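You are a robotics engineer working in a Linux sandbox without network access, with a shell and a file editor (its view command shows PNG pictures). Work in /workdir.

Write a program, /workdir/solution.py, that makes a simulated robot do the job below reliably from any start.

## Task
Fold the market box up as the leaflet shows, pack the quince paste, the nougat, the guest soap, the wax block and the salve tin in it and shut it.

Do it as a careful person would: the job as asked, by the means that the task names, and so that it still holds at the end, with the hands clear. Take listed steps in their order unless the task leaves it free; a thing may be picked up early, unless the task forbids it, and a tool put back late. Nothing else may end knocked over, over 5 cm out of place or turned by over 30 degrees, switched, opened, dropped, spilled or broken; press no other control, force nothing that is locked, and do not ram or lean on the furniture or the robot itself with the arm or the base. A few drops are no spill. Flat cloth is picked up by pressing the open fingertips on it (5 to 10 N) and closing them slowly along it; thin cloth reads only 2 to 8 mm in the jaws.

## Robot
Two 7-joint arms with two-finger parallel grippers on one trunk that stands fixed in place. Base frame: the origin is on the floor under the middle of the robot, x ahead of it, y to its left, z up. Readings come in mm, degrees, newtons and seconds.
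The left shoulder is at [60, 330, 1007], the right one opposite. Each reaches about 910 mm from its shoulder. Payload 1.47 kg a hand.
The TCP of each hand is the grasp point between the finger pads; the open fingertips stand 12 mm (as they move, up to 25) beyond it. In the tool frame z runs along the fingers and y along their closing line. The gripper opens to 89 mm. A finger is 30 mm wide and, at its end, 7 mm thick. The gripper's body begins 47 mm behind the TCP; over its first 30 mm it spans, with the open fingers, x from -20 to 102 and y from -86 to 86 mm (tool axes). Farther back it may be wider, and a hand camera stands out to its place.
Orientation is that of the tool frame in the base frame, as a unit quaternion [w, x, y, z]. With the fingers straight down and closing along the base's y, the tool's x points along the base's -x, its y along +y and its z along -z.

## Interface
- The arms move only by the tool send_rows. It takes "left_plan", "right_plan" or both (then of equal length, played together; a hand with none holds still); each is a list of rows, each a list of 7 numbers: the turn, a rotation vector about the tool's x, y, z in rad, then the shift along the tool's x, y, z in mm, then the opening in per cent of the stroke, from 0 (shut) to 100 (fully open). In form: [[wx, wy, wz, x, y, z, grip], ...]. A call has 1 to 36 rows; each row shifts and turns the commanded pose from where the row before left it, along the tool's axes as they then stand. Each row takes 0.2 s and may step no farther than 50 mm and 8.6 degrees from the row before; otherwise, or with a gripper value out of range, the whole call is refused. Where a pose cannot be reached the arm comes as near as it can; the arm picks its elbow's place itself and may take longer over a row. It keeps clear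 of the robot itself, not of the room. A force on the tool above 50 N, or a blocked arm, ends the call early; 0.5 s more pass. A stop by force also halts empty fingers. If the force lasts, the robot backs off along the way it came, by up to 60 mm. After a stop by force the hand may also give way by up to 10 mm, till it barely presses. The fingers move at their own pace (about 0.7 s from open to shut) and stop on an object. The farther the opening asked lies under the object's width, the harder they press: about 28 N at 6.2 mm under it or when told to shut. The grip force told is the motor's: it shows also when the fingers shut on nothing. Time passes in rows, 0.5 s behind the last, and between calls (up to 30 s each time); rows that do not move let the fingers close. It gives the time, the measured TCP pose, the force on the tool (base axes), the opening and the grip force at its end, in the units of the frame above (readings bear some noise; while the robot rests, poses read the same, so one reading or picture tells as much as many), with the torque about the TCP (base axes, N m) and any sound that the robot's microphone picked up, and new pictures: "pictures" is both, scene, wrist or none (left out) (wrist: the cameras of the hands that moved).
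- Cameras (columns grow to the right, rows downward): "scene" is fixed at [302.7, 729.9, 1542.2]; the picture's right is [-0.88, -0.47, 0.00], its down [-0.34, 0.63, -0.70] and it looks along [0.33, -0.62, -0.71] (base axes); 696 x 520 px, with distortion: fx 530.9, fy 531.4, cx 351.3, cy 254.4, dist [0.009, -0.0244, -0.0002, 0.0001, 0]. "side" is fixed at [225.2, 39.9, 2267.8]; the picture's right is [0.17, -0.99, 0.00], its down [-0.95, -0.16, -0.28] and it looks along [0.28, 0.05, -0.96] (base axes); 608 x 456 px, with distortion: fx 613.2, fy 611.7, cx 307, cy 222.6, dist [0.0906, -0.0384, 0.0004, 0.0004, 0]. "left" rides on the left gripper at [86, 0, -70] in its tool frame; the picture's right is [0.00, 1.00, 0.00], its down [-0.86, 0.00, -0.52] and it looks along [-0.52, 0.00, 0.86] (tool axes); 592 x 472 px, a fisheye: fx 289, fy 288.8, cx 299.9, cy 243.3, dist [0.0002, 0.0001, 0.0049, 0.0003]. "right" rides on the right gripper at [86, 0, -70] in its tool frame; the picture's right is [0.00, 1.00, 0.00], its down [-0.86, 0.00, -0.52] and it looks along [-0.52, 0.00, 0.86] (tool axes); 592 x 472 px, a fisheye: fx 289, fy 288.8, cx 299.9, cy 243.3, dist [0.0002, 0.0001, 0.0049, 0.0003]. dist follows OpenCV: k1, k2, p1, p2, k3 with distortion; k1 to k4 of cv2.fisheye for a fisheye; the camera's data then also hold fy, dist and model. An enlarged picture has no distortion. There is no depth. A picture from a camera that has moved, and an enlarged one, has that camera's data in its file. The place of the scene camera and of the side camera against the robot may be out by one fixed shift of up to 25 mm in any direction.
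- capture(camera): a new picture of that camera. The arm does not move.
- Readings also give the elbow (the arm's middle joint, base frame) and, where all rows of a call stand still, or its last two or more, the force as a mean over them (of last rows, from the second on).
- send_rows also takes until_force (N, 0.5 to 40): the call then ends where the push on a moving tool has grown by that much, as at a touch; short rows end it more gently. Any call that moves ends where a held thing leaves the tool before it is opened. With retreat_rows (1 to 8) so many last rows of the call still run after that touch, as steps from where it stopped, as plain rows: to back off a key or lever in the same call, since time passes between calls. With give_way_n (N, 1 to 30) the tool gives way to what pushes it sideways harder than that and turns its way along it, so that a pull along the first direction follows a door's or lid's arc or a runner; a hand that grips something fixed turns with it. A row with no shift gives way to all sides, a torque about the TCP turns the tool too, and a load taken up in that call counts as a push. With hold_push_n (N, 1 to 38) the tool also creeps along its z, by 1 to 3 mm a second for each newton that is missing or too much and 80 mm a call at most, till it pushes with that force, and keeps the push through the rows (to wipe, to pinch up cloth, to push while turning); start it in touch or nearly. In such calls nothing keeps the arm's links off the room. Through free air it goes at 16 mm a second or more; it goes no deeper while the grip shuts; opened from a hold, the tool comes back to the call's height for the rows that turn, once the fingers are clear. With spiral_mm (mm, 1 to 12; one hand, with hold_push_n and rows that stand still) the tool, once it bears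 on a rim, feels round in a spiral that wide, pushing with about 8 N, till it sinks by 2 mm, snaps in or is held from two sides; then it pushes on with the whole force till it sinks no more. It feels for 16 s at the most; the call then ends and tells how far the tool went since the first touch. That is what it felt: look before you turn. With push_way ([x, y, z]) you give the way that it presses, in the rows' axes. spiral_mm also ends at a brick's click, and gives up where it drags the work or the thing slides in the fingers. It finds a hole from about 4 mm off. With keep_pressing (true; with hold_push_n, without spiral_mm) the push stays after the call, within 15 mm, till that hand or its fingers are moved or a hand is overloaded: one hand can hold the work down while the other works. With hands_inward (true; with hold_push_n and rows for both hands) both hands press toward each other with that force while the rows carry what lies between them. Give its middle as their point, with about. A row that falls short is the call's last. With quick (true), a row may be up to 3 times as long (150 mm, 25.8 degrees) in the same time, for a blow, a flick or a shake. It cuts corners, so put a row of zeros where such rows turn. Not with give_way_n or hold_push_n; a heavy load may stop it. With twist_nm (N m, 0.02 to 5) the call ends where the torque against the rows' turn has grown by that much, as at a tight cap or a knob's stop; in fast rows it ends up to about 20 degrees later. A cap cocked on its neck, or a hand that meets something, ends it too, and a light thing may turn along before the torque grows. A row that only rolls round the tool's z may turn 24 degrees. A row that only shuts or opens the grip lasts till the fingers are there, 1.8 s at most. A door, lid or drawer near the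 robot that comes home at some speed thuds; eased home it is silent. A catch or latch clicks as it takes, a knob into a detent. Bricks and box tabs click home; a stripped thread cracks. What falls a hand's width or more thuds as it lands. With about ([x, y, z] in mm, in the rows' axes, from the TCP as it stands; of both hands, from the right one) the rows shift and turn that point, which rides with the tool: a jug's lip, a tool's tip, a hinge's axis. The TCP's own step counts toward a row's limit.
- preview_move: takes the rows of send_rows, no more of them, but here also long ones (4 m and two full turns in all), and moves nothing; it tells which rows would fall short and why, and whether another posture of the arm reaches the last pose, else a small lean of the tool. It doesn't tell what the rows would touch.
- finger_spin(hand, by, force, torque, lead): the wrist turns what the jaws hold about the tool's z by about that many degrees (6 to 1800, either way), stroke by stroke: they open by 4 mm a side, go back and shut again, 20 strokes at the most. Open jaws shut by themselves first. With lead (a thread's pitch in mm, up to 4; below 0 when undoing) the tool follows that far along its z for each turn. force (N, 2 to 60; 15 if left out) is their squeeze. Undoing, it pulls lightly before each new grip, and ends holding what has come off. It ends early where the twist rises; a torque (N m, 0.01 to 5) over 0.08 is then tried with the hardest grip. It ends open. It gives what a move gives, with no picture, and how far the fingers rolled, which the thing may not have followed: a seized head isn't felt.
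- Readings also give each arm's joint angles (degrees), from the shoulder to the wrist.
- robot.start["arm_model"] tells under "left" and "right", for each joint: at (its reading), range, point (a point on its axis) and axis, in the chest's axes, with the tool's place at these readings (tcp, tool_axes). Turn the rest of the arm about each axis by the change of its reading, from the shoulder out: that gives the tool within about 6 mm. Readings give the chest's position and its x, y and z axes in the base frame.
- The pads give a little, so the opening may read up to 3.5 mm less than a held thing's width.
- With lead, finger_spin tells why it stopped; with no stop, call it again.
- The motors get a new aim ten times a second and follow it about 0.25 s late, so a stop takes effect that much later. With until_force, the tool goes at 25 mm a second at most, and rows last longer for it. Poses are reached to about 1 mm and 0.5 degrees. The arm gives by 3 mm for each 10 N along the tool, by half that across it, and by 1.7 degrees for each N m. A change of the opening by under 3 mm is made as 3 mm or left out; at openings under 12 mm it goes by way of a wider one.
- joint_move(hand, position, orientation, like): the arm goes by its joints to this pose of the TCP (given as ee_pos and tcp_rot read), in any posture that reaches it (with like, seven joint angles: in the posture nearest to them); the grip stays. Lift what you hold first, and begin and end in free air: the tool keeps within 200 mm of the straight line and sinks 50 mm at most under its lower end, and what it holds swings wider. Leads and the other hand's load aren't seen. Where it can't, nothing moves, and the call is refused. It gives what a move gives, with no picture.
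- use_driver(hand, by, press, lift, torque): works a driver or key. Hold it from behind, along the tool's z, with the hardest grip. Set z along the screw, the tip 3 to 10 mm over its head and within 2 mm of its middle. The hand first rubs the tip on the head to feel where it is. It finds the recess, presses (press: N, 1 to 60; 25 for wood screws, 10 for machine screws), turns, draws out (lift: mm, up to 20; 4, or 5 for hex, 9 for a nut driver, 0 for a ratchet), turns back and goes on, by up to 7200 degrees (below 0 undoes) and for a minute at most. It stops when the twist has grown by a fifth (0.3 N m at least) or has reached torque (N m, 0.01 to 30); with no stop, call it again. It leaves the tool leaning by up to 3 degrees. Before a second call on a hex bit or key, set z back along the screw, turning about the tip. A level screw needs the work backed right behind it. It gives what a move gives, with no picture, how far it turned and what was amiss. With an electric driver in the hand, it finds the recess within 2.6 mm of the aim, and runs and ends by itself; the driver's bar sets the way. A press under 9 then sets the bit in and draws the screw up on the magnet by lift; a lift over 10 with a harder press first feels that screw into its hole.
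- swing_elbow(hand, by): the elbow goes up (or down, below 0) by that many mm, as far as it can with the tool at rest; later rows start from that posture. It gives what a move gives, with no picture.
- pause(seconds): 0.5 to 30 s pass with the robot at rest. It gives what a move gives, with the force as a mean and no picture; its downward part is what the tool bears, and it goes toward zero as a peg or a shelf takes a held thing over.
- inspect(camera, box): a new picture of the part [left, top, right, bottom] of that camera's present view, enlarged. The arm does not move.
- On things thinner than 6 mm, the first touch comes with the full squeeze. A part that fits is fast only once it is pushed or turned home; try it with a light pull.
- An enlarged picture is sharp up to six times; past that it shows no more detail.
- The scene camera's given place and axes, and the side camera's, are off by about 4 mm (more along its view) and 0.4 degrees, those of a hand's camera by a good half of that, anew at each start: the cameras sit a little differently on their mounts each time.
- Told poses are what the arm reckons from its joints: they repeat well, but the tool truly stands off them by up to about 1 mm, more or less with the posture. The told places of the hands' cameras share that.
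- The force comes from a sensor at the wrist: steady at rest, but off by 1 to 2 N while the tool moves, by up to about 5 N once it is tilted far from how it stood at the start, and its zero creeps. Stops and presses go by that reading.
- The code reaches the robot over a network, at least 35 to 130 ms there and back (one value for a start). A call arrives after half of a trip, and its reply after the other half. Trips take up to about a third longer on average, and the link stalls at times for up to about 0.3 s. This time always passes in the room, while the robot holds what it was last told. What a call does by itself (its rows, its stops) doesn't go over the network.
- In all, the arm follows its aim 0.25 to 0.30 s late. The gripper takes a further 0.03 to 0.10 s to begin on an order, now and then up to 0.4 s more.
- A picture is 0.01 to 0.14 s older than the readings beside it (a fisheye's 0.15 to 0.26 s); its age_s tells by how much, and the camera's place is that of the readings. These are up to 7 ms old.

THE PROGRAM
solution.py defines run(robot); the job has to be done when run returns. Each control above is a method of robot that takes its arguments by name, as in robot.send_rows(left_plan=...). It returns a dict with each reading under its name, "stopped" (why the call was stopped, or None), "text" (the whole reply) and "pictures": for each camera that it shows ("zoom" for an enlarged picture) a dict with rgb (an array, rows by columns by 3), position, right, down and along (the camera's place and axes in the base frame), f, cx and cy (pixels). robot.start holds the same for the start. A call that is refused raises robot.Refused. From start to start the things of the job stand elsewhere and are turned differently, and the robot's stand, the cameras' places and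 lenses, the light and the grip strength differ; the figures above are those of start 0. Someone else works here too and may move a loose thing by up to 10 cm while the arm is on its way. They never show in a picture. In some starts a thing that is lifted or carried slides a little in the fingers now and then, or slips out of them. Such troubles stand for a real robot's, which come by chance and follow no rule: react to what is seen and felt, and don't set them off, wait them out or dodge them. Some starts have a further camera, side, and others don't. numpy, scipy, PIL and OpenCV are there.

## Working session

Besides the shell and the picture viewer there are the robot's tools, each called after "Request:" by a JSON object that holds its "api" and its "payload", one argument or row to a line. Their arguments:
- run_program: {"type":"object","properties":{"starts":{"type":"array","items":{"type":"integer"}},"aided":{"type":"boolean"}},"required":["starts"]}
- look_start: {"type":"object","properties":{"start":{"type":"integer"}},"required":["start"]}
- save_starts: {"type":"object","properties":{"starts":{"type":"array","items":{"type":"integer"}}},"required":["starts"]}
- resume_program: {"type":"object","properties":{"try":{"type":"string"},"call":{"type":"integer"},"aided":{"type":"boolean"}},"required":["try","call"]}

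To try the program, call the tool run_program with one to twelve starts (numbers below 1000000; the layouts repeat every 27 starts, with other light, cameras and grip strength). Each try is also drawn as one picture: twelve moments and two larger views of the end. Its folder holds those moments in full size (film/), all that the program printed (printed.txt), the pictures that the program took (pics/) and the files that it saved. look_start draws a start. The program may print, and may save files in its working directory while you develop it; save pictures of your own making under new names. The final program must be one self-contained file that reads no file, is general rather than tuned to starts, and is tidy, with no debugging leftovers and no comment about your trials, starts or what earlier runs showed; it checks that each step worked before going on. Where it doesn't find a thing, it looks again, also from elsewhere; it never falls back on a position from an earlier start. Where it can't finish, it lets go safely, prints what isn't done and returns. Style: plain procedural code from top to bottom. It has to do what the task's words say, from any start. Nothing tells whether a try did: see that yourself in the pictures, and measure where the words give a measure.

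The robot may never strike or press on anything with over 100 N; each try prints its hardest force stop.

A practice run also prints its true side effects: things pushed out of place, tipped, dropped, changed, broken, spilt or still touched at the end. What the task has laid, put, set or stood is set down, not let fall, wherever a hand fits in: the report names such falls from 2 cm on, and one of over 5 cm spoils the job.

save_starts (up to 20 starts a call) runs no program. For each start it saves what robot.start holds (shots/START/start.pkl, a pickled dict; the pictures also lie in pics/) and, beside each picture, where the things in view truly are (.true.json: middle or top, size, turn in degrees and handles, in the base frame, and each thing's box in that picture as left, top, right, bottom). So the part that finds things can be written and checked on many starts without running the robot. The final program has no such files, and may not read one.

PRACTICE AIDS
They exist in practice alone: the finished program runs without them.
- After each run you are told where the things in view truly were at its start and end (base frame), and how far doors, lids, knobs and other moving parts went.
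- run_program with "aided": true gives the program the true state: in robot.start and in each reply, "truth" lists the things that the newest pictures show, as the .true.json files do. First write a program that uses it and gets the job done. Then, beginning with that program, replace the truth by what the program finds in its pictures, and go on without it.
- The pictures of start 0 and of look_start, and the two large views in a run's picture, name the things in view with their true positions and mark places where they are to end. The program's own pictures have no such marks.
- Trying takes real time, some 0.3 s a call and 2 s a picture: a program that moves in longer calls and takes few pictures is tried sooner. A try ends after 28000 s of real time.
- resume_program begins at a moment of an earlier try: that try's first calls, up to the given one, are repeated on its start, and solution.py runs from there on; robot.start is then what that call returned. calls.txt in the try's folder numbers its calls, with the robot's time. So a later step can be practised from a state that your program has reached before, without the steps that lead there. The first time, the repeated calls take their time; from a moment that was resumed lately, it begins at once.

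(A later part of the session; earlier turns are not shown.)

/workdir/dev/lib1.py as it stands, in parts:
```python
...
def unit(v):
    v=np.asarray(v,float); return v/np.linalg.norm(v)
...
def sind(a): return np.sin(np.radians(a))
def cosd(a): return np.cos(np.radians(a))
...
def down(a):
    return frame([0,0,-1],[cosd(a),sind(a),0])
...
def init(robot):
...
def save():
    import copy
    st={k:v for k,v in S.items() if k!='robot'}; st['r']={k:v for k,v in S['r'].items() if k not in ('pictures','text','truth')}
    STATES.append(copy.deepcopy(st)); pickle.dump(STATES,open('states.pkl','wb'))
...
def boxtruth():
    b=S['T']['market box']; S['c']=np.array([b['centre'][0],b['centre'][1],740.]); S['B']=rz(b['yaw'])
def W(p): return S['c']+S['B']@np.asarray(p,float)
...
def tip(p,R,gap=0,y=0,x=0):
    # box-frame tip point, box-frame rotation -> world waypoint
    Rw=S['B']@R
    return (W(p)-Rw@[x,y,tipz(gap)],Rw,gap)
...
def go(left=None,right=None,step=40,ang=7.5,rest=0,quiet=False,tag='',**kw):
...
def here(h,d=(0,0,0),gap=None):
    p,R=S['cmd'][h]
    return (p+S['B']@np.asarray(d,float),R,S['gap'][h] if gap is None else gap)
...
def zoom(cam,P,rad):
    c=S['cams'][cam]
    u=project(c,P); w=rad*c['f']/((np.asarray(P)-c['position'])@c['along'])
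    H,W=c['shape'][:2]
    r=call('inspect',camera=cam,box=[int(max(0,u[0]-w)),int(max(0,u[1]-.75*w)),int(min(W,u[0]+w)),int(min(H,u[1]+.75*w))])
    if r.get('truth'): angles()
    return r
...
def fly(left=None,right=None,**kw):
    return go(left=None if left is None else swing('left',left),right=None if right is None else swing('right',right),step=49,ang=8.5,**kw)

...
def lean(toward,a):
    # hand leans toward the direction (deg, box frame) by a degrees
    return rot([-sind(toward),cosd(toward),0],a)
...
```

Request:
{"api": "run_program", "payload": {
  "starts": [0],
  "aided": true
}}

```text
start 0: the program ran to its end; ended at 80 s after 38 calls; force stops 0; side effects: market box is still touched; picture: runs/014_start0/film.png
truly, at the start (base frame, mm): market box middle [598.0, 13.0, 741.0], turned -31.0 degrees; quince paste middle [572.0, -224.0, 750.0], turned 167.0 degrees; market box inside top [599.0, 14.0, 742.0], turned -31.0 degrees; nougat middle [752.0, -178.0, 750.0], turned -158.0 degrees; guest soap middle [674.0, -334.0, 750.0], turned 112.0 degrees; wax block middle [673.0, 368.0, 750.0], turned 31.0 degrees; salve tin middle [662.0, 502.0, 750.0], turned 63.0 degrees; market box left side middle [503.0, 71.0, 741.0], turned to -0.0 degrees (shut 90.0, open 0.0); market box left back ear middle [553.0, 152.0, 741.0], turned to 0.0 degrees (shut 90.0, open 0.0); market box left front ear middle [452.0, -12.0, 741.0], turned to -0.0 degrees (shut 90.0, open 0.0); market box left lid wing middle [611.0, 229.0, 741.0], turned to 0.0 degrees (shut 90.0, open 0.0); market box back wall middle [648.0, 95.0, 741.0], turned to -0.0 degrees (shut 90.0, open 0.0); market box front wall middle [548.0, -69.0, 741.0], turned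 to -0.0 degrees (shut 90.0, open 0.0); market box lid middle [696.0, 173.0, 741.0], turned to 0.0 degrees (shut 90.0, open 0.0); market box wall top middle [533.0, -93.0, 741.0], turned to -0.0 degrees (shut 90.0, open 0.0); market box inner wall middle [519.0, -117.0, 741.0], turned to -0.0 degrees (shut 90.0, open 0.0)
truly, at the end (base frame, mm): market box middle [496.0, -25.0, 741.0], turned -53.0 degrees; quince paste middle [572.0, -224.0, 750.0], turned 167.0 degrees; market box inside top [497.0, -24.0, 742.0], turned -53.0 degrees; nougat middle [752.0, -178.0, 750.0], turned -158.0 degrees; guest soap middle [674.0, -334.0, 750.0], turned 112.0 degrees; wax block middle [673.0, 368.0, 750.0], turned 31.0 degrees; salve tin middle [662.0, 502.0, 750.0], turned 63.0 degrees; market box left front ear middle [359.0, -5.0, 763.0], turned to 0.0 degrees (shut 90.0, open 0.0); market box left side middle [437.0, 53.0, 764.0], turned to 62.1 degrees (shut 90.0, open 0.0); market box back wall middle [573.0, 32.0, 741.0], turned to 0.1 degrees (shut 90.0, open 0.0); market box right side middle [562.0, -115.0, 741.0], turned to 0.2 degrees (shut 90.0, open 0.0); market box right back ear middle [639.0, -58.0, 741.0], turned to 0.2 degrees (shut 90.0, open 0.0); market box front wall middle [419.0, -83.0, 741.0], turned to 0.0 degrees (shut 90.0, open 0.0); market box left back ear middle [514.0, 110.0, 763.0], turned to 0.1 degrees (shut 90.0, open 0.0); market box right front ear middle [484.0, -172.0, 741.0], turned to 0.1 degrees (shut 90.0, open 0.0); market box wall top middle [396.0, -99.0, 741.0], turned to 0.0 degrees (shut 90.0, open 0.0)
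truly, parts that move: market box left side turns from 90 (shut) to 0 (open) degrees: -0 at the start, -0 to 116.1 on the way, 62.1 at the end; market box left back ear turns from 90 (shut) to 0 (open) degrees: 0 at the start, 0 to 0.1 on the way, 0.1 at the end; market box left front ear turns from 90 (shut) to 0 (open) degrees: -0 at the start, -0 to -0 on the way, 0 at the end; market box left lid wing turns from 90 (shut) to 0 (open) degrees: 0 at the start, 0 to 0 on the way, 0 at the end; market box back wall turns from 90 (shut) to 0 (open) degrees: -0 at the start, -0 to 0.1 on the way, 0.1 at the end; market box front wall turns from 90 (shut) to 0 (open) degrees: -0 at the start, -0 to 0.1 on the way, 0 at the end; market box lid turns from 90 (shut) to 0 (open) degrees: 0 at the start, 0 to 0 on the way, 0 at the end; market box wall top turns from 90 (shut) to 0 (open) degrees: -0 at the start, -0 to -0 on the way, 0 at the end
#1  L tip [0.7,214.9,64.2] F [-0.4,-1.1,-0.2] g0.0 R tip [-0.3,35.0,64.7] F [0.1,0.1,-0.2] g0.0 
#2  L tip [0.5,215.2,9.6] F [-0.4,-1.1,-0.6] g0.0 R tip [-0.8,35.3,10.7] F [0.1,0.1,-0.2] g0.0 
#3  L tip [0.6,215.2,3.4] F [-0.1,-1.0,0.6] g0.0 STOP
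#4  R tip [-0.5,35.5,4.3] F [0.3,-0.2,1.1] g0.0 STOP
{'left': np.float64(-3.814082598527193), 'right': np.float64(-2.914082598527216)}
#5  L tip [15.6,30.1,2.9] F [0.4,1.8,4.7] g0.0 err [-0.6,0.6,2.5] R tip [-137.8,-63.1,3.8] F [1.4,0.7,4.0] g0.0 err [0.4,0.1,2.4] 
#6  L tip [15.4,29.4,74.0] F [-0.5,-1.0,-0.2] g0.0 R tip [-137.8,-63.1,75.3] F [0.2,-0.1,-0.1] g0.0 
    box [493.0, -27.0, 741.0] -54.0 tilt 0 {}
#8  L tip [-172.5,-51.7,61.8] F [0.1,-1.6,-0.7] g0.0 R tip [14.6,25.5,70.4] F [0.1,0.0,-0.5] g0.0 
#11 hold R tip [14.8,26.2,2.8] F [0.4,-5.7,17.1] g0.0 
#12  L tip [-133.7,-51.1,-35.0] F [0.2,-1.5,-0.5] g0.0 
#13  L tip [-117.3,-51.9,20.2] F [-2.5,-0.9,-3.2] g0.0 err [-2.6,0.1,-0.5] 
    box [495.0, -26.0, 741.0] -53.0 tilt 0 {'ls': 59}
#15 to 80 L tip [-106.0,-51.5,24.9] F [-2.9,-1.5,-1.2] g0.0 
    box [495.0, -26.0, 741.0] -53.0 tilt 0 {'ls': 79}
    box [495.0, -26.0, 741.0] -53.0 tilt 0 {'ls': 47}
#19 to 100 L tip [-95.3,-51.5,25.0] F [-2.0,-0.8,0.7] g0.0 err [-2.1,0.5,0.5] 
    box [495.0, -25.0, 741.0] -53.0 tilt 0 {'ls': 97}
#21  L tip [-95.5,-51.7,24.7] F [-1.8,-1.0,0.6] g0.0 
#22  L tip [-95.5,-51.7,24.7] F [-1.6,-0.9,0.4] g0.0 
    box [495.0, -25.0, 741.0] -53.0 tilt 0 {'ls': 56}
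#25 to 100 L tip [-95.2,-52.0,24.1] F [-2.5,-1.5,-0.7] g0.0 err [-2.0,0.0,-0.4] 
    box [495.0, -25.0, 741.0] -53.0 tilt 0 {'ls': 97}
#27  L tip [-95.2,-51.9,24.1] F [-2.4,-1.7,-0.8] g0.0 
#28  L tip [-95.1,-51.8,24.2] F [-2.4,-1.5,-0.8] g0.0 
    box [495.0, -25.0, 741.0] -53.0 tilt 0 {'ls': 56}
#31 to 120 L tip [-84.7,-51.9,21.2] F [-1.7,-0.8,0.8] g0.0 err [-2.1,0.1,0.5] 
    box [495.0, -25.0, 741.0] -53.0 tilt 0 {'ls': 116}
    box [495.0, -25.0, 741.0] -53.0 tilt 0 {'ls': 62}
    box [495.0, -25.0, 741.0] -53.0 tilt 0 {'ls': 62}
    box [496.0, -25.0, 741.0] -53.0 tilt 0 {'ls': 62}
271.7347068786621
```

```bash
cd /workdir; ls; ls runs; cat dev/lib1.py
```

```text
dev
pics
runs
shots
solution.py
start0
tools
view
003_start0
004_start0
005_start0
006_start0
007_start0
008_start0
009_start0
010_start0
011_start0
012_start0
013_start0
014_start0
import numpy as np, cv2, time, pickle
from scipy.spatial.transform import Rotation as Rot

S={}
HANDS=('left','right')
def unit(v):
    v=np.asarray(v,float); return v/np.linalg.norm(v)
def rot(ax,a):
    return Rot.from_rotvec(unit(ax)*np.radians(a)).as_matrix()
def rx(a): return rot([1,0,0],a)
def ry(a): return rot([0,1,0],a)
def rz(a): return rot([0,0,1],a)
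def sind(a): return np.sin(np.radians(a))
def cosd(a): return np.cos(np.radians(a))
def pose_of(r,h):
    q=r[h+'_tcp_rot']
    return np.array(r[h+'_ee_pos'],float),Rot.from_quat([q[1],q[2],q[3],q[0]]).as_matrix()
def frame(z,x):
    z=unit(z); x=np.asarray(x,float); x=unit(x-z*(x@z))
    return np.column_stack([x,np.cross(z,x),z])
def down(a):
    return frame([0,0,-1],[cosd(a),sind(a),0])
def tipz(gap):
    return float(np.interp(gap,[0,11,22,33,44,55,66.7,78,88.8],[24.9,25.6,25.8,25.3,24.2,22.4,20,16.7,12.5]))
def init(robot):
    S['robot']=robot; S['r']=dict(robot.start); S['n']=0
    S['cmd']={h:pose_of(robot.start,h) for h in HANDS}
    S['gap']={h:float(robot.start[h+'_finger_gap']) for h in HANDS}
    S['T']={}; S['c']=np.zeros(3); S['B']=np.eye(3)
    note(robot.start)
    if robot.start['t']>0.5:
        import glob
        best=None
        for f in sorted(glob.glob('/workdir/runs/*/states.pkl')):
            if FROM in f:
                for st in pickle.load(open(f,'rb')):
                    if abs(st['r']['t']-robot.start['t'])<0.3 and (best is None or abs(st['r']['t']-robot.start['t'])<=abs(best['r']['t']-robot.start['t'])): best=st
        S.update(best); print('resumed at',S['n'])
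    else:
        S['cams']={k:{a:b for a,b in c.items() if a!='rgb'}|{'shape':c['rgb'].shape} for k,c in robot.start['pictures'].items()}
FROM=''
STATES=[]
def save():
    import copy
    st={k:v for k,v in S.items() if k!='robot'}; st['r']={k:v for k,v in S['r'].items() if k not in ('pictures','text','truth')}
    STATES.append(copy.deepcopy(st)); pickle.dump(STATES,open('states.pkl','wb'))
def note(r):
    S['r'].update(r)
    for t in r.get('truth') or []:
        S['T'][t['name'].replace('market box ','')]=dict(t,t=r.get('t',S['r']['t']))
    return r
def call(name,**kw):
    if S['n']: save()
    S['n']+=1
    return note(getattr(S['robot'],name)(**kw))
def boxtruth():
    b=S['T']['market box']; S['c']=np.array([b['centre'][0],b['centre'][1],740.]); S['B']=rz(b['yaw'])
def W(p): return S['c']+S['B']@np.asarray(p,float)
def L(p): return S['B'].T@(np.asarray(p,float)-S['c'])
def tip(p,R,gap=0,y=0,x=0):
    # box-frame tip point, box-frame rotation -> world waypoint
    Rw=S['B']@R
    return (W(p)-Rw@[x,y,tipz(gap)],Rw,gap)
def nrows(a,b,step,ang):
    w=Rot.from_matrix(a[1].T@b[1]).magnitude()
    return int(max(1,np.ceil(np.linalg.norm(b[0]-a[0])/step-1e-6),np.ceil(np.degrees(w)/ang-1e-6)))
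def seg(a,b,n):
    w=Rot.from_matrix(a[1].T@b[1]).as_rotvec(); R=a[1]; rows=[]
    for i in range(n):
        rows.append([float(v) for v in (*(w/n),*(R.T@(b[0]-a[0])/n),np.clip(b[2]/0.888,0,100))]); R=R@Rot.from_rotvec(w/n).as_matrix()
    return rows
def go(left=None,right=None,step=40,ang=7.5,rest=0,quiet=False,tag='',**kw):
    W_={h:(w if isinstance(w,list) else [w]) for h,w in (('left',left),('right',right)) if w is not None}
    m=max(len(w) for w in W_.values())
    cur={h:(*S['cmd'][h],S['gap'][h]) for h in W_}; rows={h:[] for h in W_}
    for i in range(m):
        nx={h:w[min(i,len(w)-1)] for h,w in W_.items()}
        n=max(nrows(cur[h],nx[h],step,ang) for h in W_)
        for h in W_: rows[h]+=seg(cur[h],nx[h],n)
        cur=nx
    for h in W_: rows[h]+=seg(cur[h],cur[h],1)*rest
    N=len(rows[h])
    for i in range(0,N,36):
        r=call('send_rows',**{h+'_plan':rows[h][i:i+36] for h in W_},**kw)
        short='short' in r['text'] or 'could not' in r['text']
        if r['stopped'] or short: break
    for h in W_:
        pm,Rm=pose_of(r,h)
        S['cmd'][h]=cur[h][:2] if not (r['stopped'] or short) else (pm,Rm if short else cur[h][1]); S['gap'][h]=cur[h][2]
    if not quiet: show(r,list(W_),tag,cur)
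    extra=[l for l in r['text'].split('\n') if not l.startswith(('t:','left_','right_','chest','left joints','right joints'))]
    if extra and not (r['stopped'] and 'as much as was asked' in r['stopped'] and len(extra)==1): print('    >>',' | '.join(extra)[:400])
    return r
def show(r,hs,tag='',cur=None):
    s='#%d %s'%(S['n'],tag)
    for h in hs:
        pm,Rm=pose_of(r,h); g=r[h+'_finger_gap']
        s+=' %s tip %s F %s g%.1f'%(h[0].upper(),np.round(L(pm+Rm[:,2]*tipz(g)),1).tolist(),np.round(S['B'].T@r[h+'_force'],1).tolist(),g)
        if cur is not None and np.linalg.norm(pm-cur[h][0])>2 and not r['stopped']: s+=' err %s'%np.round(S['B'].T@(pm-cur[h][0]),1).tolist()
    print(s.replace(', ',','),'STOP' if r['stopped'] else '')
def here(h,d=(0,0,0),gap=None):
    p,R=S['cmd'][h]
    return (p+S['B']@np.asarray(d,float),R,S['gap'][h] if gap is None else gap)
def jmove(h,w,like=None):
    kw={} if like is None else {'like':list(like)}
    r=call('joint_move',hand=h,position=[float(v) for v in w[0]],orientation=[float(v) for v in np.roll(Rot.from_matrix(w[1]).as_quat(),1)],**kw)
    S['cmd'][h]=w[:2]; show(r,[h],'joint'); print('    q',r[h+'_joint angles'])
    return r
def project(c,P):
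    P=np.asarray(P,float)-np.array(c['position'])
    x,y,z=P@np.array(c['right']),P@np.array(c['down']),P@np.array(c['along'])
    m=c.get('model'); k=c.get('dist')
    if m=='fisheye':
        r=np.hypot(x,y)+1e-9; t=np.arctan2(r,z); td=t*(1+k[0]*t**2+k[1]*t**4+k[2]*t**6+k[3]*t**8); u,v=x/r*td,y/r*td
    else:
        u,v=x/z,y/z
        if m=='radial':
            r2=u*u+v*v; s=1+k[0]*r2+k[1]*r2**2+k[4]*r2**3
            u,v=u*s+2*k[2]*u*v+k[3]*(r2+2*u*u),v*s+k[2]*(r2+2*v*v)+2*k[3]*u*v
    return np.stack([c['cx']+c['f']*u,c['cy']+c.get('fy',c['f'])*v],-1)
def angles():
    t=S['r']['t']; T=S['T']; b=T['market box']
    print('    box',b['centre'],b['yaw'],'tilt',b['tilt'],{''.join(w[0] for w in n.split()):round(v['now']) for n,v in T.items() if 'now' in v and v['t']>=t-0.3 and abs(v['now'])>0.5})
def zoom(cam,P,rad):
    c=S['cams'][cam]
    u=project(c,P); w=rad*c['f']/((np.asarray(P)-c['position'])@c['along'])
    H,W=c['shape'][:2]
    r=call('inspect',camera=cam,box=[int(max(0,u[0]-w)),int(max(0,u[1]-.75*w)),int(min(W,u[0]+w)),int(min(H,u[1]+.75*w))])
    if r.get('truth'): angles()
    return r
def cap(cam):
    r=call('capture',camera=cam)
    if r.get('truth'): angles()
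    return r
def split(h,p,R):
    # tilt rotation vector and yaw, the yaw unwrapped round the wrist's dead direction
    z=R[:,2]; ax=np.cross([0,0,-1],z); s=np.linalg.norm(ax)
    w=ax/s*np.arctan2(s,-z[2]) if s>1e-9 else np.zeros(3)
    x=Rot.from_rotvec(-w).apply(R[:,0]); yaw=np.degrees(np.arctan2(x[1],x[0]))
    wr=p-247*z; sh=np.array([60,330 if h=='left' else -330])
    out=np.degrees(np.arctan2(wr[1]-sh[1],wr[0]-sh[0]))
    return w,out+(yaw-out+180)%360-180
def swing(h,w,a=None,step=40):
    a=(*S['cmd'][h],S['gap'][h]) if a is None else a
    t0,y0=split(h,a[0],a[1]); t1,y1=split(h,w[0],w[1])
    n=int(max(1,np.ceil(np.linalg.norm(w[0]-a[0])/step),np.ceil(np.hypot(abs(y1-y0),np.degrees(np.linalg.norm(t1-t0)))/7.)))
    return [(a[0]+(w[0]-a[0])*s,Rot.from_rotvec(t0+(t1-t0)*s).as_matrix()@down(y0+(y1-y0)*s),w[2]) for s in np.arange(1,n+1)/n]
def fly(left=None,right=None,**kw):
    return go(left=None if left is None else swing('left',left),right=None if right is None else swing('right',right),step=49,ang=8.5,**kw)

def press(h,p,R,gap,f):
    go(**{h:tip([p[0],p[1],14],R,gap)},quiet=True)
    go(**{h:tip([p[0],p[1],-10],R,gap)},step=4,until_force=3)
    return go(**{h:here(h)},rest=2,hold_push_n=f,keep_pressing=True,push_way=[float(v) for v in S['cmd'][h][1].T@[0,0,-1]])

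def lean(toward,a):
    # hand leans toward the direction (deg, box frame) by a degrees
    return rot([-sind(toward),cosd(toward),0],a)
def low(R,gap=0):
    # depth of the lowest fingertip point under the tip's middle
    return 11.5*abs(R[2,0])+4*(np.hypot(R[2,0],R[2,2])-abs(R[2,2]))+(gap/2+6.5)*abs(R[2,1])
def world(p,R,gap=0):
    return (np.asarray(p,float)-R[:,2]*tipz(gap),R,gap)
def hold(h,p,R,f,gap=0):
    z=low(R,gap)+1.5
    go(**{h:tip([p[0],p[1],z+6],R,gap)},quiet=True)
    go(**{h:tip([p[0],p[1],z-8],R,gap)},step=4,until_force=3,quiet=True)
    return go(**{h:here(h)},rest=1,hold_push_n=f,keep_pressing=True,push_way=[float(v) for v in S['cmd'][h][1].T@[0,0,-1]],tag='hold')
```

```bash
cd /workdir; cat dev/e2.py; cat tools/cam.py; cat tools/mont.py; cat shots/0/pics/000_scene.true.json | head -c 6000
```

```text
def drag(edge,yc):
    boxtruth(); b=S['T']['market box']; c0=S['c'].copy(); a0=b['yaw']
    a1=-90 if abs(a0)<90 else (270 if a0>0 else -90)
    c1=np.array([edge+12,yc,740.])
    lid,base=('left','right') if abs(a0)<90 else ('right','left')
    pts={lid:np.array([0,215.,0]),base:np.array([0,35.,0])}
    Rs={'left':lean(120,25)@down(30),'right':lean(-120,25)@down(-30)}
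    z=low(Rs['left'])+1.5
    def at(h,s,dz): return world(c0+(c1-c0)*s+rz(a0+(a1-a0)*s)@pts[h]+[0,0,z+dz],Rs[h])
    fly(left=at('left',0,60),right=at('right',0,60))
    go(left=at('left',0,6),right=at('right',0,6))
    dz={}
    for h in HANDS:
        r=go(**{h:at(h,0,-8)},step=4,until_force=2); dz[h]=S['cmd'][h][0][2]-at(h,0,0)[0][2]-3
    print(dz)
    ss=np.linspace(0,1,21)
    r=go(left=[at('left',s,dz['left']) for s in ss],right=[at('right',s,dz['right']) for s in ss],rest=1)
    go(left=at('left',1,70),right=at('right',1,70))
    cap('side'); boxtruth()
def side_up(sg,tops):
    h,o=('left','right') if sg<0 else ('right','left')
    RH=lean(90+90*sg,25)@down(90)
    RP=lean(90-90*sg,35)@down(90+90*sg)
    def corner(x,z,y=-52): return tip([sg*x,y,z],RP,0,x=14)
    def arc(a,r=32): return corner(86.3+r*cosd(a)+1*sind(a),r*sind(a)+1)
    fly(**{o:tip([-sg*15,25,70],RH),h:corner(160,70)})
    hold(o,[-sg*15,25],RH,20)
    go(**{h:[corner(150,-27),corner(121,-27)]})
    go(**{h:[corner(121,10)]+[arc(a) for a in (40,50,60)]},step=8,rest=2)
    zoom('scene',W([sg*60,0,20]),130)
    for top in tops:
        go(**{h:[arc(a) for a in range(60,top+1,10)]},step=10,rest=3,tag='to %d'%top)
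        zoom('scene',W([sg*60,0,20]),130)
        if top==100:
            for k in range(2): show(call('pause',seconds=4),[h])
        go(**{h:[arc(a) for a in range(top,39,-20)]},step=15,quiet=True)
        zoom('scene',W([sg*60,0,20]),130)
        if top in (120,):
            for k in range(2):
                call('pause',seconds=8)
                zoom('scene',W([sg*60,0,20]),130)
def run(robot):
    t0=time.time()
    init(robot)
    drag(400,30)
    side_up(-1,(80,100,100,120))
    save(); print(time.time()-t0)
import json,cv2,numpy as np
def load(f):
    c=json.load(open(f.replace('.png','.json'))); c['rgb']=cv2.imread(f)[:,:,::-1].copy(); return c
def project(c,P):
    P=np.asarray(P,float)-np.array(c['position'])
    x,y,z=P@np.array(c['right']),P@np.array(c['down']),P@np.array(c['along'])
    m=c.get('model'); k=c.get('dist')
    if m=='fisheye':
        r=np.hypot(x,y)+1e-9; t=np.arctan2(r,z); td=t*(1+k[0]*t**2+k[1]*t**4+k[2]*t**6+k[3]*t**8); u,v=x/r*td,y/r*td
    else:
        u,v=x/z,y/z
        if m=='radial':
            r2=u*u+v*v; s=1+k[0]*r2+k[1]*r2**2+k[4]*r2**3
            u,v=u*s+2*k[2]*u*v+k[3]*(r2+2*u*u),v*s+k[2]*(r2+2*v*v)+2*k[3]*u*v
    return np.stack([c['cx']+c['f']*u,c['cy']+c.get('fy',c['f'])*v],-1)
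def rectify(c,o,ex,ey,xr,yr,s):
    X,Y=np.meshgrid(np.arange(xr[0],xr[1],1/s),np.arange(yr[1],yr[0],-1/s))
    P=np.array(o)+X[...,None]*np.array(ex)+Y[...,None]*np.array(ey)
    uv=project(c,P).astype(np.float32)
    return cv2.remap(c['rgb'],uv[...,0],uv[...,1],cv2.INTER_CUBIC)
import sys,cv2,numpy as np
# usage: mont.py out cols width files...
out,cols,w=sys.argv[1],int(sys.argv[2]),int(sys.argv[3]); fs=sys.argv[4:]
ims=[]
for f in fs:
    im=cv2.imread(f); s=w/im.shape[1]
    im=cv2.resize(im,None,fx=s,fy=s,interpolation=cv2.INTER_AREA if s<1 else cv2.INTER_CUBIC)
    cv2.putText(im,f.split('/')[-1][:-4],(4,16),0,0.5,(0,255,255),1)
    ims.append(im)
h=max(i.shape[0] for i in ims)
ims=[cv2.copyMakeBorder(i[:,:w],0,h-i.shape[0],0,max(0,w-i.shape[1]),0) for i in ims]
while len(ims)%cols: ims.append(np.zeros_like(ims[0]))
cv2.imwrite(out,np.vstack([np.hstack(ims[i:i+cols]) for i in range(0,len(ims),cols)]))
{"time_s": 0.0, "things": [{"name": "market box", "centre": [598.0, 13.0, 741.0], "size": [172.0, 141.0, 2.0], "yaw": -31.0, "tilt": 0, "foot_top_z": [740.0, 742.0], "box": [340, 214, 443, 290]}, {"name": "quince paste", "centre": [572.0, -224.0, 750.0], "size": [70.0, 36.0, 20.0], "yaw": 167.0, "tilt": 0, "foot_top_z": [740.0, 760.0], "box": [427, 173, 445, 195]}, {"name": "market box inside", "top": [599.0, 14.0, 742.0], "size": [146.0, 106.0], "yaw": -31.0}, {"name": "nougat", "centre": [752.0, -178.0, 750.0], "size": [70.0, 34.0, 20.0], "yaw": -158.0, "tilt": 0, "foot_top_z": [740.0, 760.0], "box": [350, 165, 381, 182]}, {"name": "guest soap", "centre": [674.0, -334.0, 750.0], "size": [56.0, 40.0, 20.0], "yaw": 112.0, "tilt": 0, "foot_top_z": [740.0, 760.0], "box": [414, 139, 430, 159]}, {"name": "wax block", "centre": [673.0, 368.0, 750.0], "size": [50.0, 43.0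, 20.0], "yaw": 31.0, "tilt": 0, "foot_top_z": [740.0, 760.0], "box": [247, 349, 274, 379]}, {"name": "salve tin", "centre": [662.0, 502.0, 750.0], "size": [46.0, 46.0, 20.0], "yaw": 63.0, "tilt": 0, "foot_top_z": [740.0, 760.0], "box": [199, 415, 231, 449]}, {"name": "market box left side", "centre": [503.0, 71.0, 741.0], "moves": "turns", "axis": [0.52, 0.85, 0.0], "pivot": [524.0, 58.0, 741.0], "now": -0.0, "shut_open": [90.0, 0.0], "box": [385, 264, 458, 308]}, {"name": "market box left back ear", "centre": [553.0, 152.0, 741.0], "handles": [[573.0, 165.0, 741.0]], "moves": "turns", "axis": [0.85, -0.52, 0.0], "pivot": [538.0, 129.0, 741.0], "now": 0.0, "shut_open": [90.0, 0.0], "box": [360, 290, 399, 316]}, {"name": "market box left front ear", "centre": [452.0, -12.0, 741.0], "handles": [[449.0, -36.0, 741.0]], "moves": "turns", "axis": [-0.85, 0.52, 0.0], "pivot": [467.0, 14.0, 741.0], "now": -0.0, "shut_open": [90.0, 0.0], "box": [443, 254, 478, 279]}, {"name": "market box left lid wing", "centre": [611.0, 229.0, 741.0], "handles": [[604.0, 247.0, 741.0]], "moves": "turns", "axis": [0.52, 0.85, 0.0], "pivot": [626.0, 216.0, 741.0], "now": 0.0, "shut_open": [90.0, 0.0], "box": [300, 300, 359, 340]}, {"name": "market box back wall", "centre": [648.0, 95.0, 741.0], "moves": "turns", "axis": [0.85, -0.52, 0.0], "pivot": [635.0, 73.0, 741.0], "now": -0.0, "shut_open": [90.0, 0.0], "box": [318, 236, 384, 301]}, {"name": "market box front wall", "centre": [548.0, -69.0, 741.0], "moves": "turns", "axis": [-0.85, 0.52, 0.0], "pivot": [561.0, -47.0, 741.0], "now": -0.0, "shut_open": [90.0, 0.0], "box": [395, 205, 464, 264]}, {"name": "market box lid", "centre": [696.0, 173.0, 741.0], "moves": "turns", "axis": [0.85, -0.52, 0.0], "pivot": [661.0, 116.0, 741.0], "now": 0.0,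 "shut_open": [90.0, 0.0], "box": [260, 245, 360, 329]}, {"name": "market box wall top", "centre": [533.0, -93.0, 741.0], "moves": "turns", "axis": [-0.85, 0.52, 0.0], "pivot": [535.0, -90.0, 741.0], "now": -0.0, "shut_open": [90.0, 0.0], "box": [415, 205, 464, 253]}, {"name": "market box inner wall", "centre": [519.0, -117.0, 741.0], "handles": [[510.0, -131.0, 741.0]], "moves": "turns", "axis": [-0.85, 0.52, 0.0], "pivot": [532.0, -95.0, 741.0], "now": -0.0, "shut_open": [90.0, 0.0], "box": [417, 199, 482, 252]}]}
```

View /workdir/start0/pics/000_scene.png

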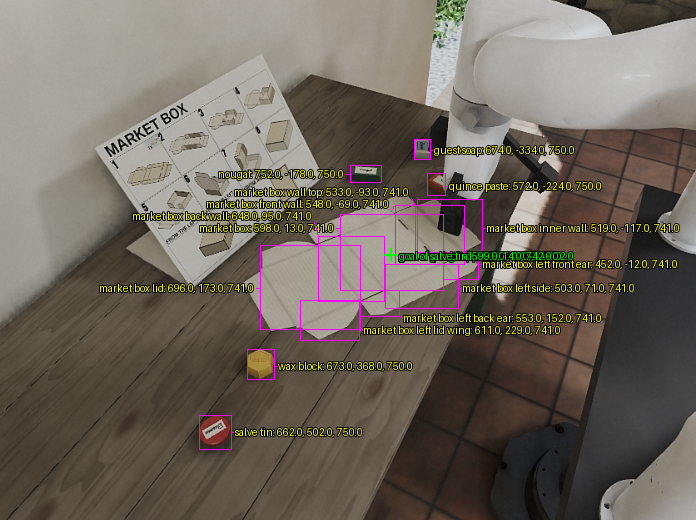

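```bash
cd /workdir; ls view pics dev; ls runs/003_start0/pics runs/014_start0/pics; cat runs/014_start0/printed.txt | tail -70
```

```text
dev:
e1.py
e2.py
lib0.py
lib1.py

pics:

view:
a.png
m_left.png
m_scene.png
runs/003_start0/pics:
000_left.json
000_left.png
000_right.json
000_right.png
000_scene.json
000_scene.png
000_side.json
000_side.png
001_zoom.json
001_zoom.png
002_zoom.json
002_zoom.png
003_zoom.json
003_zoom.png
004_zoom.json
004_zoom.png
005_zoom.json
005_zoom.png
006_zoom.json
006_zoom.png
007_zoom.json
007_zoom.png

runs/014_start0/pics:
000_left.json
000_left.png
000_right.json
000_right.png
000_scene.json
000_scene.png
000_side.json
000_side.png
009_side.json
009_side.png
018_zoom.json
018_zoom.png
020_zoom.json
020_zoom.png
022_zoom.json
022_zoom.png
025_zoom.json
025_zoom.png
030_zoom.json
030_zoom.png
032_zoom.json
032_zoom.png
038_zoom.json
038_zoom.png
040_zoom.json
040_zoom.png
042_zoom.json
042_zoom.png
045_zoom.json
045_zoom.png
048_zoom.json
048_zoom.png
#1  L tip [0.7,214.9,64.2] F [-0.4,-1.1,-0.2] g0.0 R tip [-0.3,35.0,64.7] F [0.1,0.1,-0.2] g0.0 
#2  L tip [0.5,215.2,9.6] F [-0.4,-1.1,-0.6] g0.0 R tip [-0.8,35.3,10.7] F [0.1,0.1,-0.2] g0.0 
#3  L tip [0.6,215.2,3.4] F [-0.1,-1.0,0.6] g0.0 STOP
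#4  R tip [-0.5,35.5,4.3] F [0.3,-0.2,1.1] g0.0 STOP
{'left': np.float64(-3.814082598527193), 'right': np.float64(-2.914082598527216)}
#5  L tip [15.6,30.1,2.9] F [0.4,1.8,4.7] g0.0 err [-0.6,0.6,2.5] R tip [-137.8,-63.1,3.8] F [1.4,0.7,4.0] g0.0 err [0.4,0.1,2.4] 
#6  L tip [15.4,29.4,74.0] F [-0.5,-1.0,-0.2] g0.0 R tip [-137.8,-63.1,75.3] F [0.2,-0.1,-0.1] g0.0 
    box [493.0, -27.0, 741.0] -54.0 tilt 0 {}
#8  L tip [-172.5,-51.7,61.8] F [0.1,-1.6,-0.7] g0.0 R tip [14.6,25.5,70.4] F [0.1,0.0,-0.5] g0.0 
#11 hold R tip [14.8,26.2,2.8] F [0.4,-5.7,17.1] g0.0 
#12  L tip [-133.7,-51.1,-35.0] F [0.2,-1.5,-0.5] g0.0 
#13  L tip [-117.3,-51.9,20.2] F [-2.5,-0.9,-3.2] g0.0 err [-2.6,0.1,-0.5] 
    box [495.0, -26.0, 741.0] -53.0 tilt 0 {'ls': 59}
#15 to 80 L tip [-106.0,-51.5,24.9] F [-2.9,-1.5,-1.2] g0.0 
    box [495.0, -26.0, 741.0] -53.0 tilt 0 {'ls': 79}
    box [495.0, -26.0, 741.0] -53.0 tilt 0 {'ls': 47}
#19 to 100 L tip [-95.3,-51.5,25.0] F [-2.0,-0.8,0.7] g0.0 err [-2.1,0.5,0.5] 
    box [495.0, -25.0, 741.0] -53.0 tilt 0 {'ls': 97}
#21  L tip [-95.5,-51.7,24.7] F [-1.8,-1.0,0.6] g0.0 
#22  L tip [-95.5,-51.7,24.7] F [-1.6,-0.9,0.4] g0.0 
    box [495.0, -25.0, 741.0] -53.0 tilt 0 {'ls': 56}
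#25 to 100 L tip [-95.2,-52.0,24.1] F [-2.5,-1.5,-0.7] g0.0 err [-2.0,0.0,-0.4] 
    box [495.0, -25.0, 741.0] -53.0 tilt 0 {'ls': 97}
#27  L tip [-95.2,-51.9,24.1] F [-2.4,-1.7,-0.8] g0.0 
#28  L tip [-95.1,-51.8,24.2] F [-2.4,-1.5,-0.8] g0.0 
    box [495.0, -25.0, 741.0] -53.0 tilt 0 {'ls': 56}
#31 to 120 L tip [-84.7,-51.9,21.2] F [-1.7,-0.8,0.8] g0.0 err [-2.1,0.1,0.5] 
    box [495.0, -25.0, 741.0] -53.0 tilt 0 {'ls': 116}
    box [495.0, -25.0, 741.0] -53.0 tilt 0 {'ls': 62}
    box [495.0, -25.0, 741.0] -53.0 tilt 0 {'ls': 62}
    box [496.0, -25.0, 741.0] -53.0 tilt 0 {'ls': 62}
271.7347068786621
```

```bash
cd /workdir; python tools/mont.py view/a.png 3 640 runs/003_start0/pics/00[1-6]_zoom.png; python -c "
import cv2
for i in range(1,8): print(cv2.imread('/workdir/runs/003_start0/pics/00%d_zoom.png'%i).shape)"
```

```text
(454, 608, 3)
(517, 696, 3)
(454, 608, 3)
(454, 608, 3)
(454, 608, 3)
(454, 608, 3)
(592, 592, 3)
```

View /workdir/view/a.png

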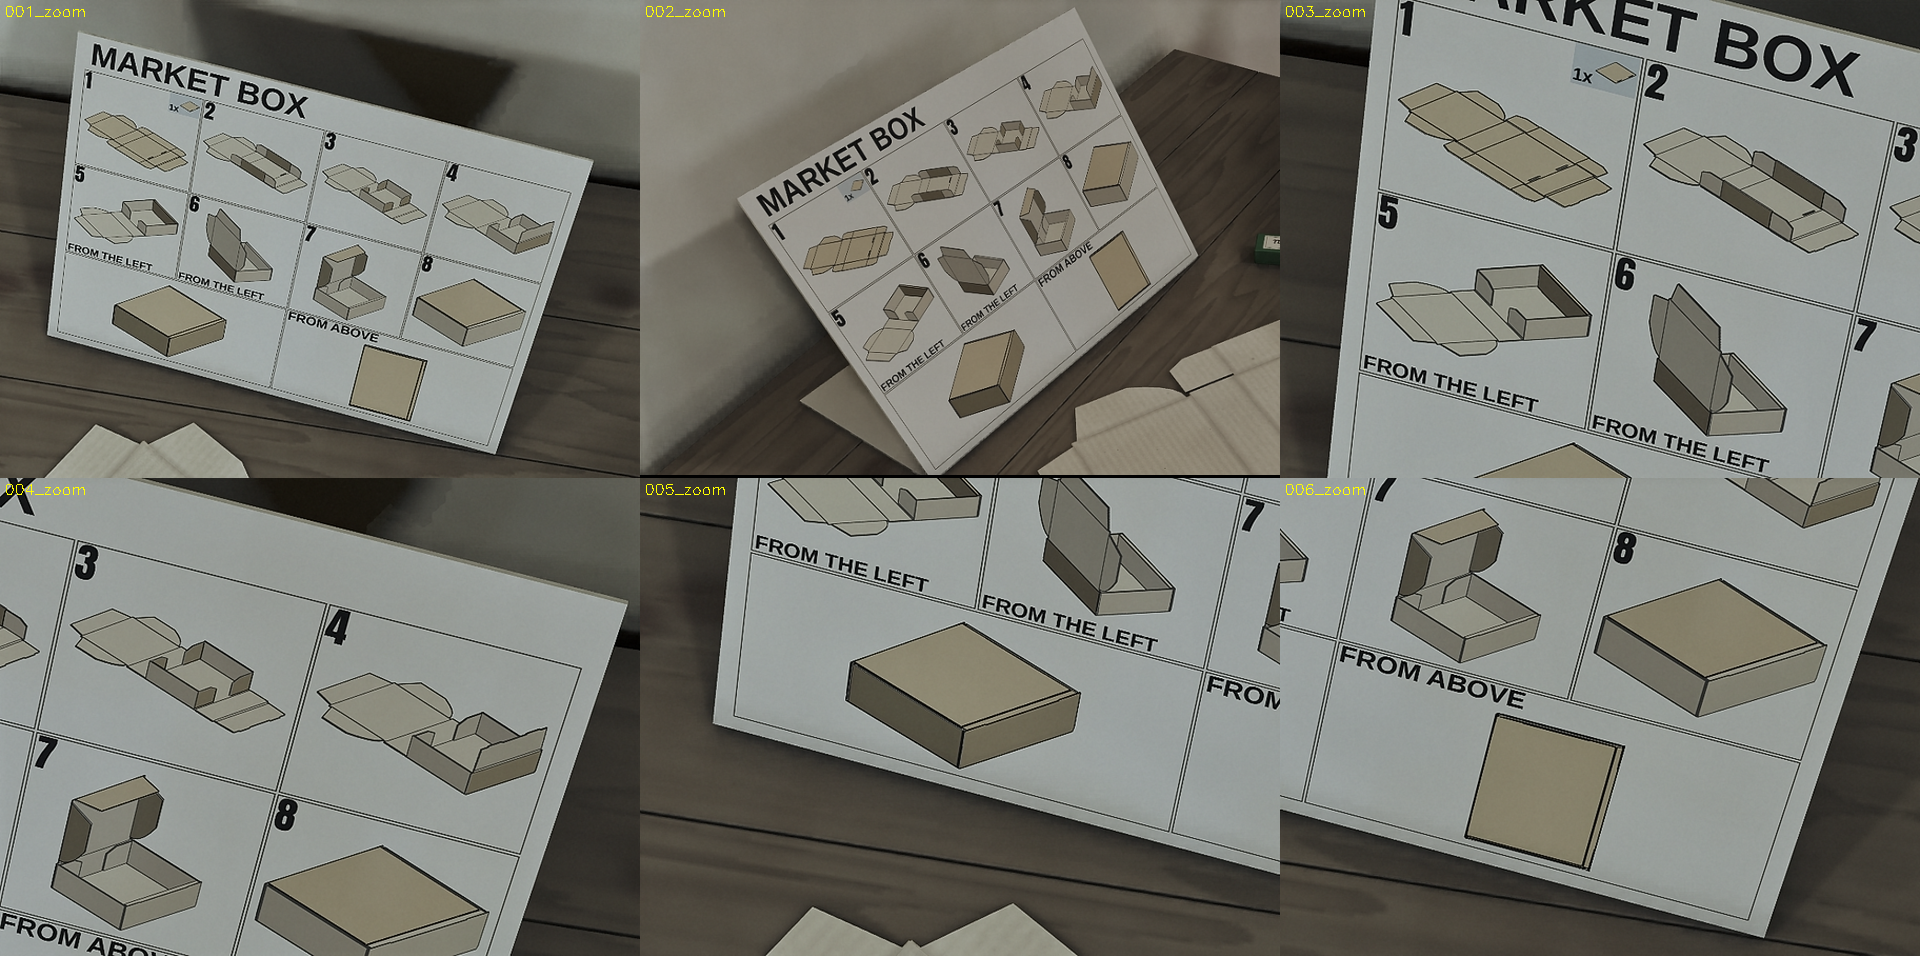

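```bash
cd /workdir; tail -3 runs/014_start0/calls.txt; cat > dev/e3.py <<'EOF'
FROM='014_'
def touch(P,n,R,gap=0):
    # waypoint at which the fingertip touches, at P, a face whose normal n points to the finger (box frame)
    d=-R.T@np.asarray(n,float)
    s=np.array([11.5*np.tanh(8*d[0]),(gap/2+5.5)*np.tanh(8*d[1]),-4.])+4*unit([d[0],0,d[2]])*np.hypot(d[0],d[2])+[0,d[1],0]
    return tip(np.asarray(P,float)-R@s,R,gap)
def run(robot):
    t0=time.time()
    init(robot); boxtruth()
    sg=-1; h='left'
    def arc(a,r=34,y=-30):
        R=lean(90-90*sg,np.interp(a,[60,150],[35,5]))@down(90)
        u=np.array([sg*cosd(a),0,sind(a)]); n=np.array([sg*sind(a),0,-cosd(a)])
        return touch(np.array([sg*86.3,y,1])+r*u+n,n,R)
    go(left=here(h,(-40,0,30)))
    fly(left=arc(30,60))
    go(left=arc(40))
    for top in (135,155,175):
        go(left=[arc(a) for a in list(range(50,top,10))+[top]],step=10,rest=2,tag='to %d'%top)
        zoom('scene',W([sg*60,0,20]),130)
        go(left=[arc(a) for a in range(top,34,-10)],step=15,quiet=True)
        zoom('scene',W([sg*60,0,20]),130)
    save(); print(time.time()-t0)
EOF
cat dev/lib1.py dev/e3.py > solution.py
```

```text
36 71.6 s inspect
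37 80.1 s pause
38 80.2 s inspect
```

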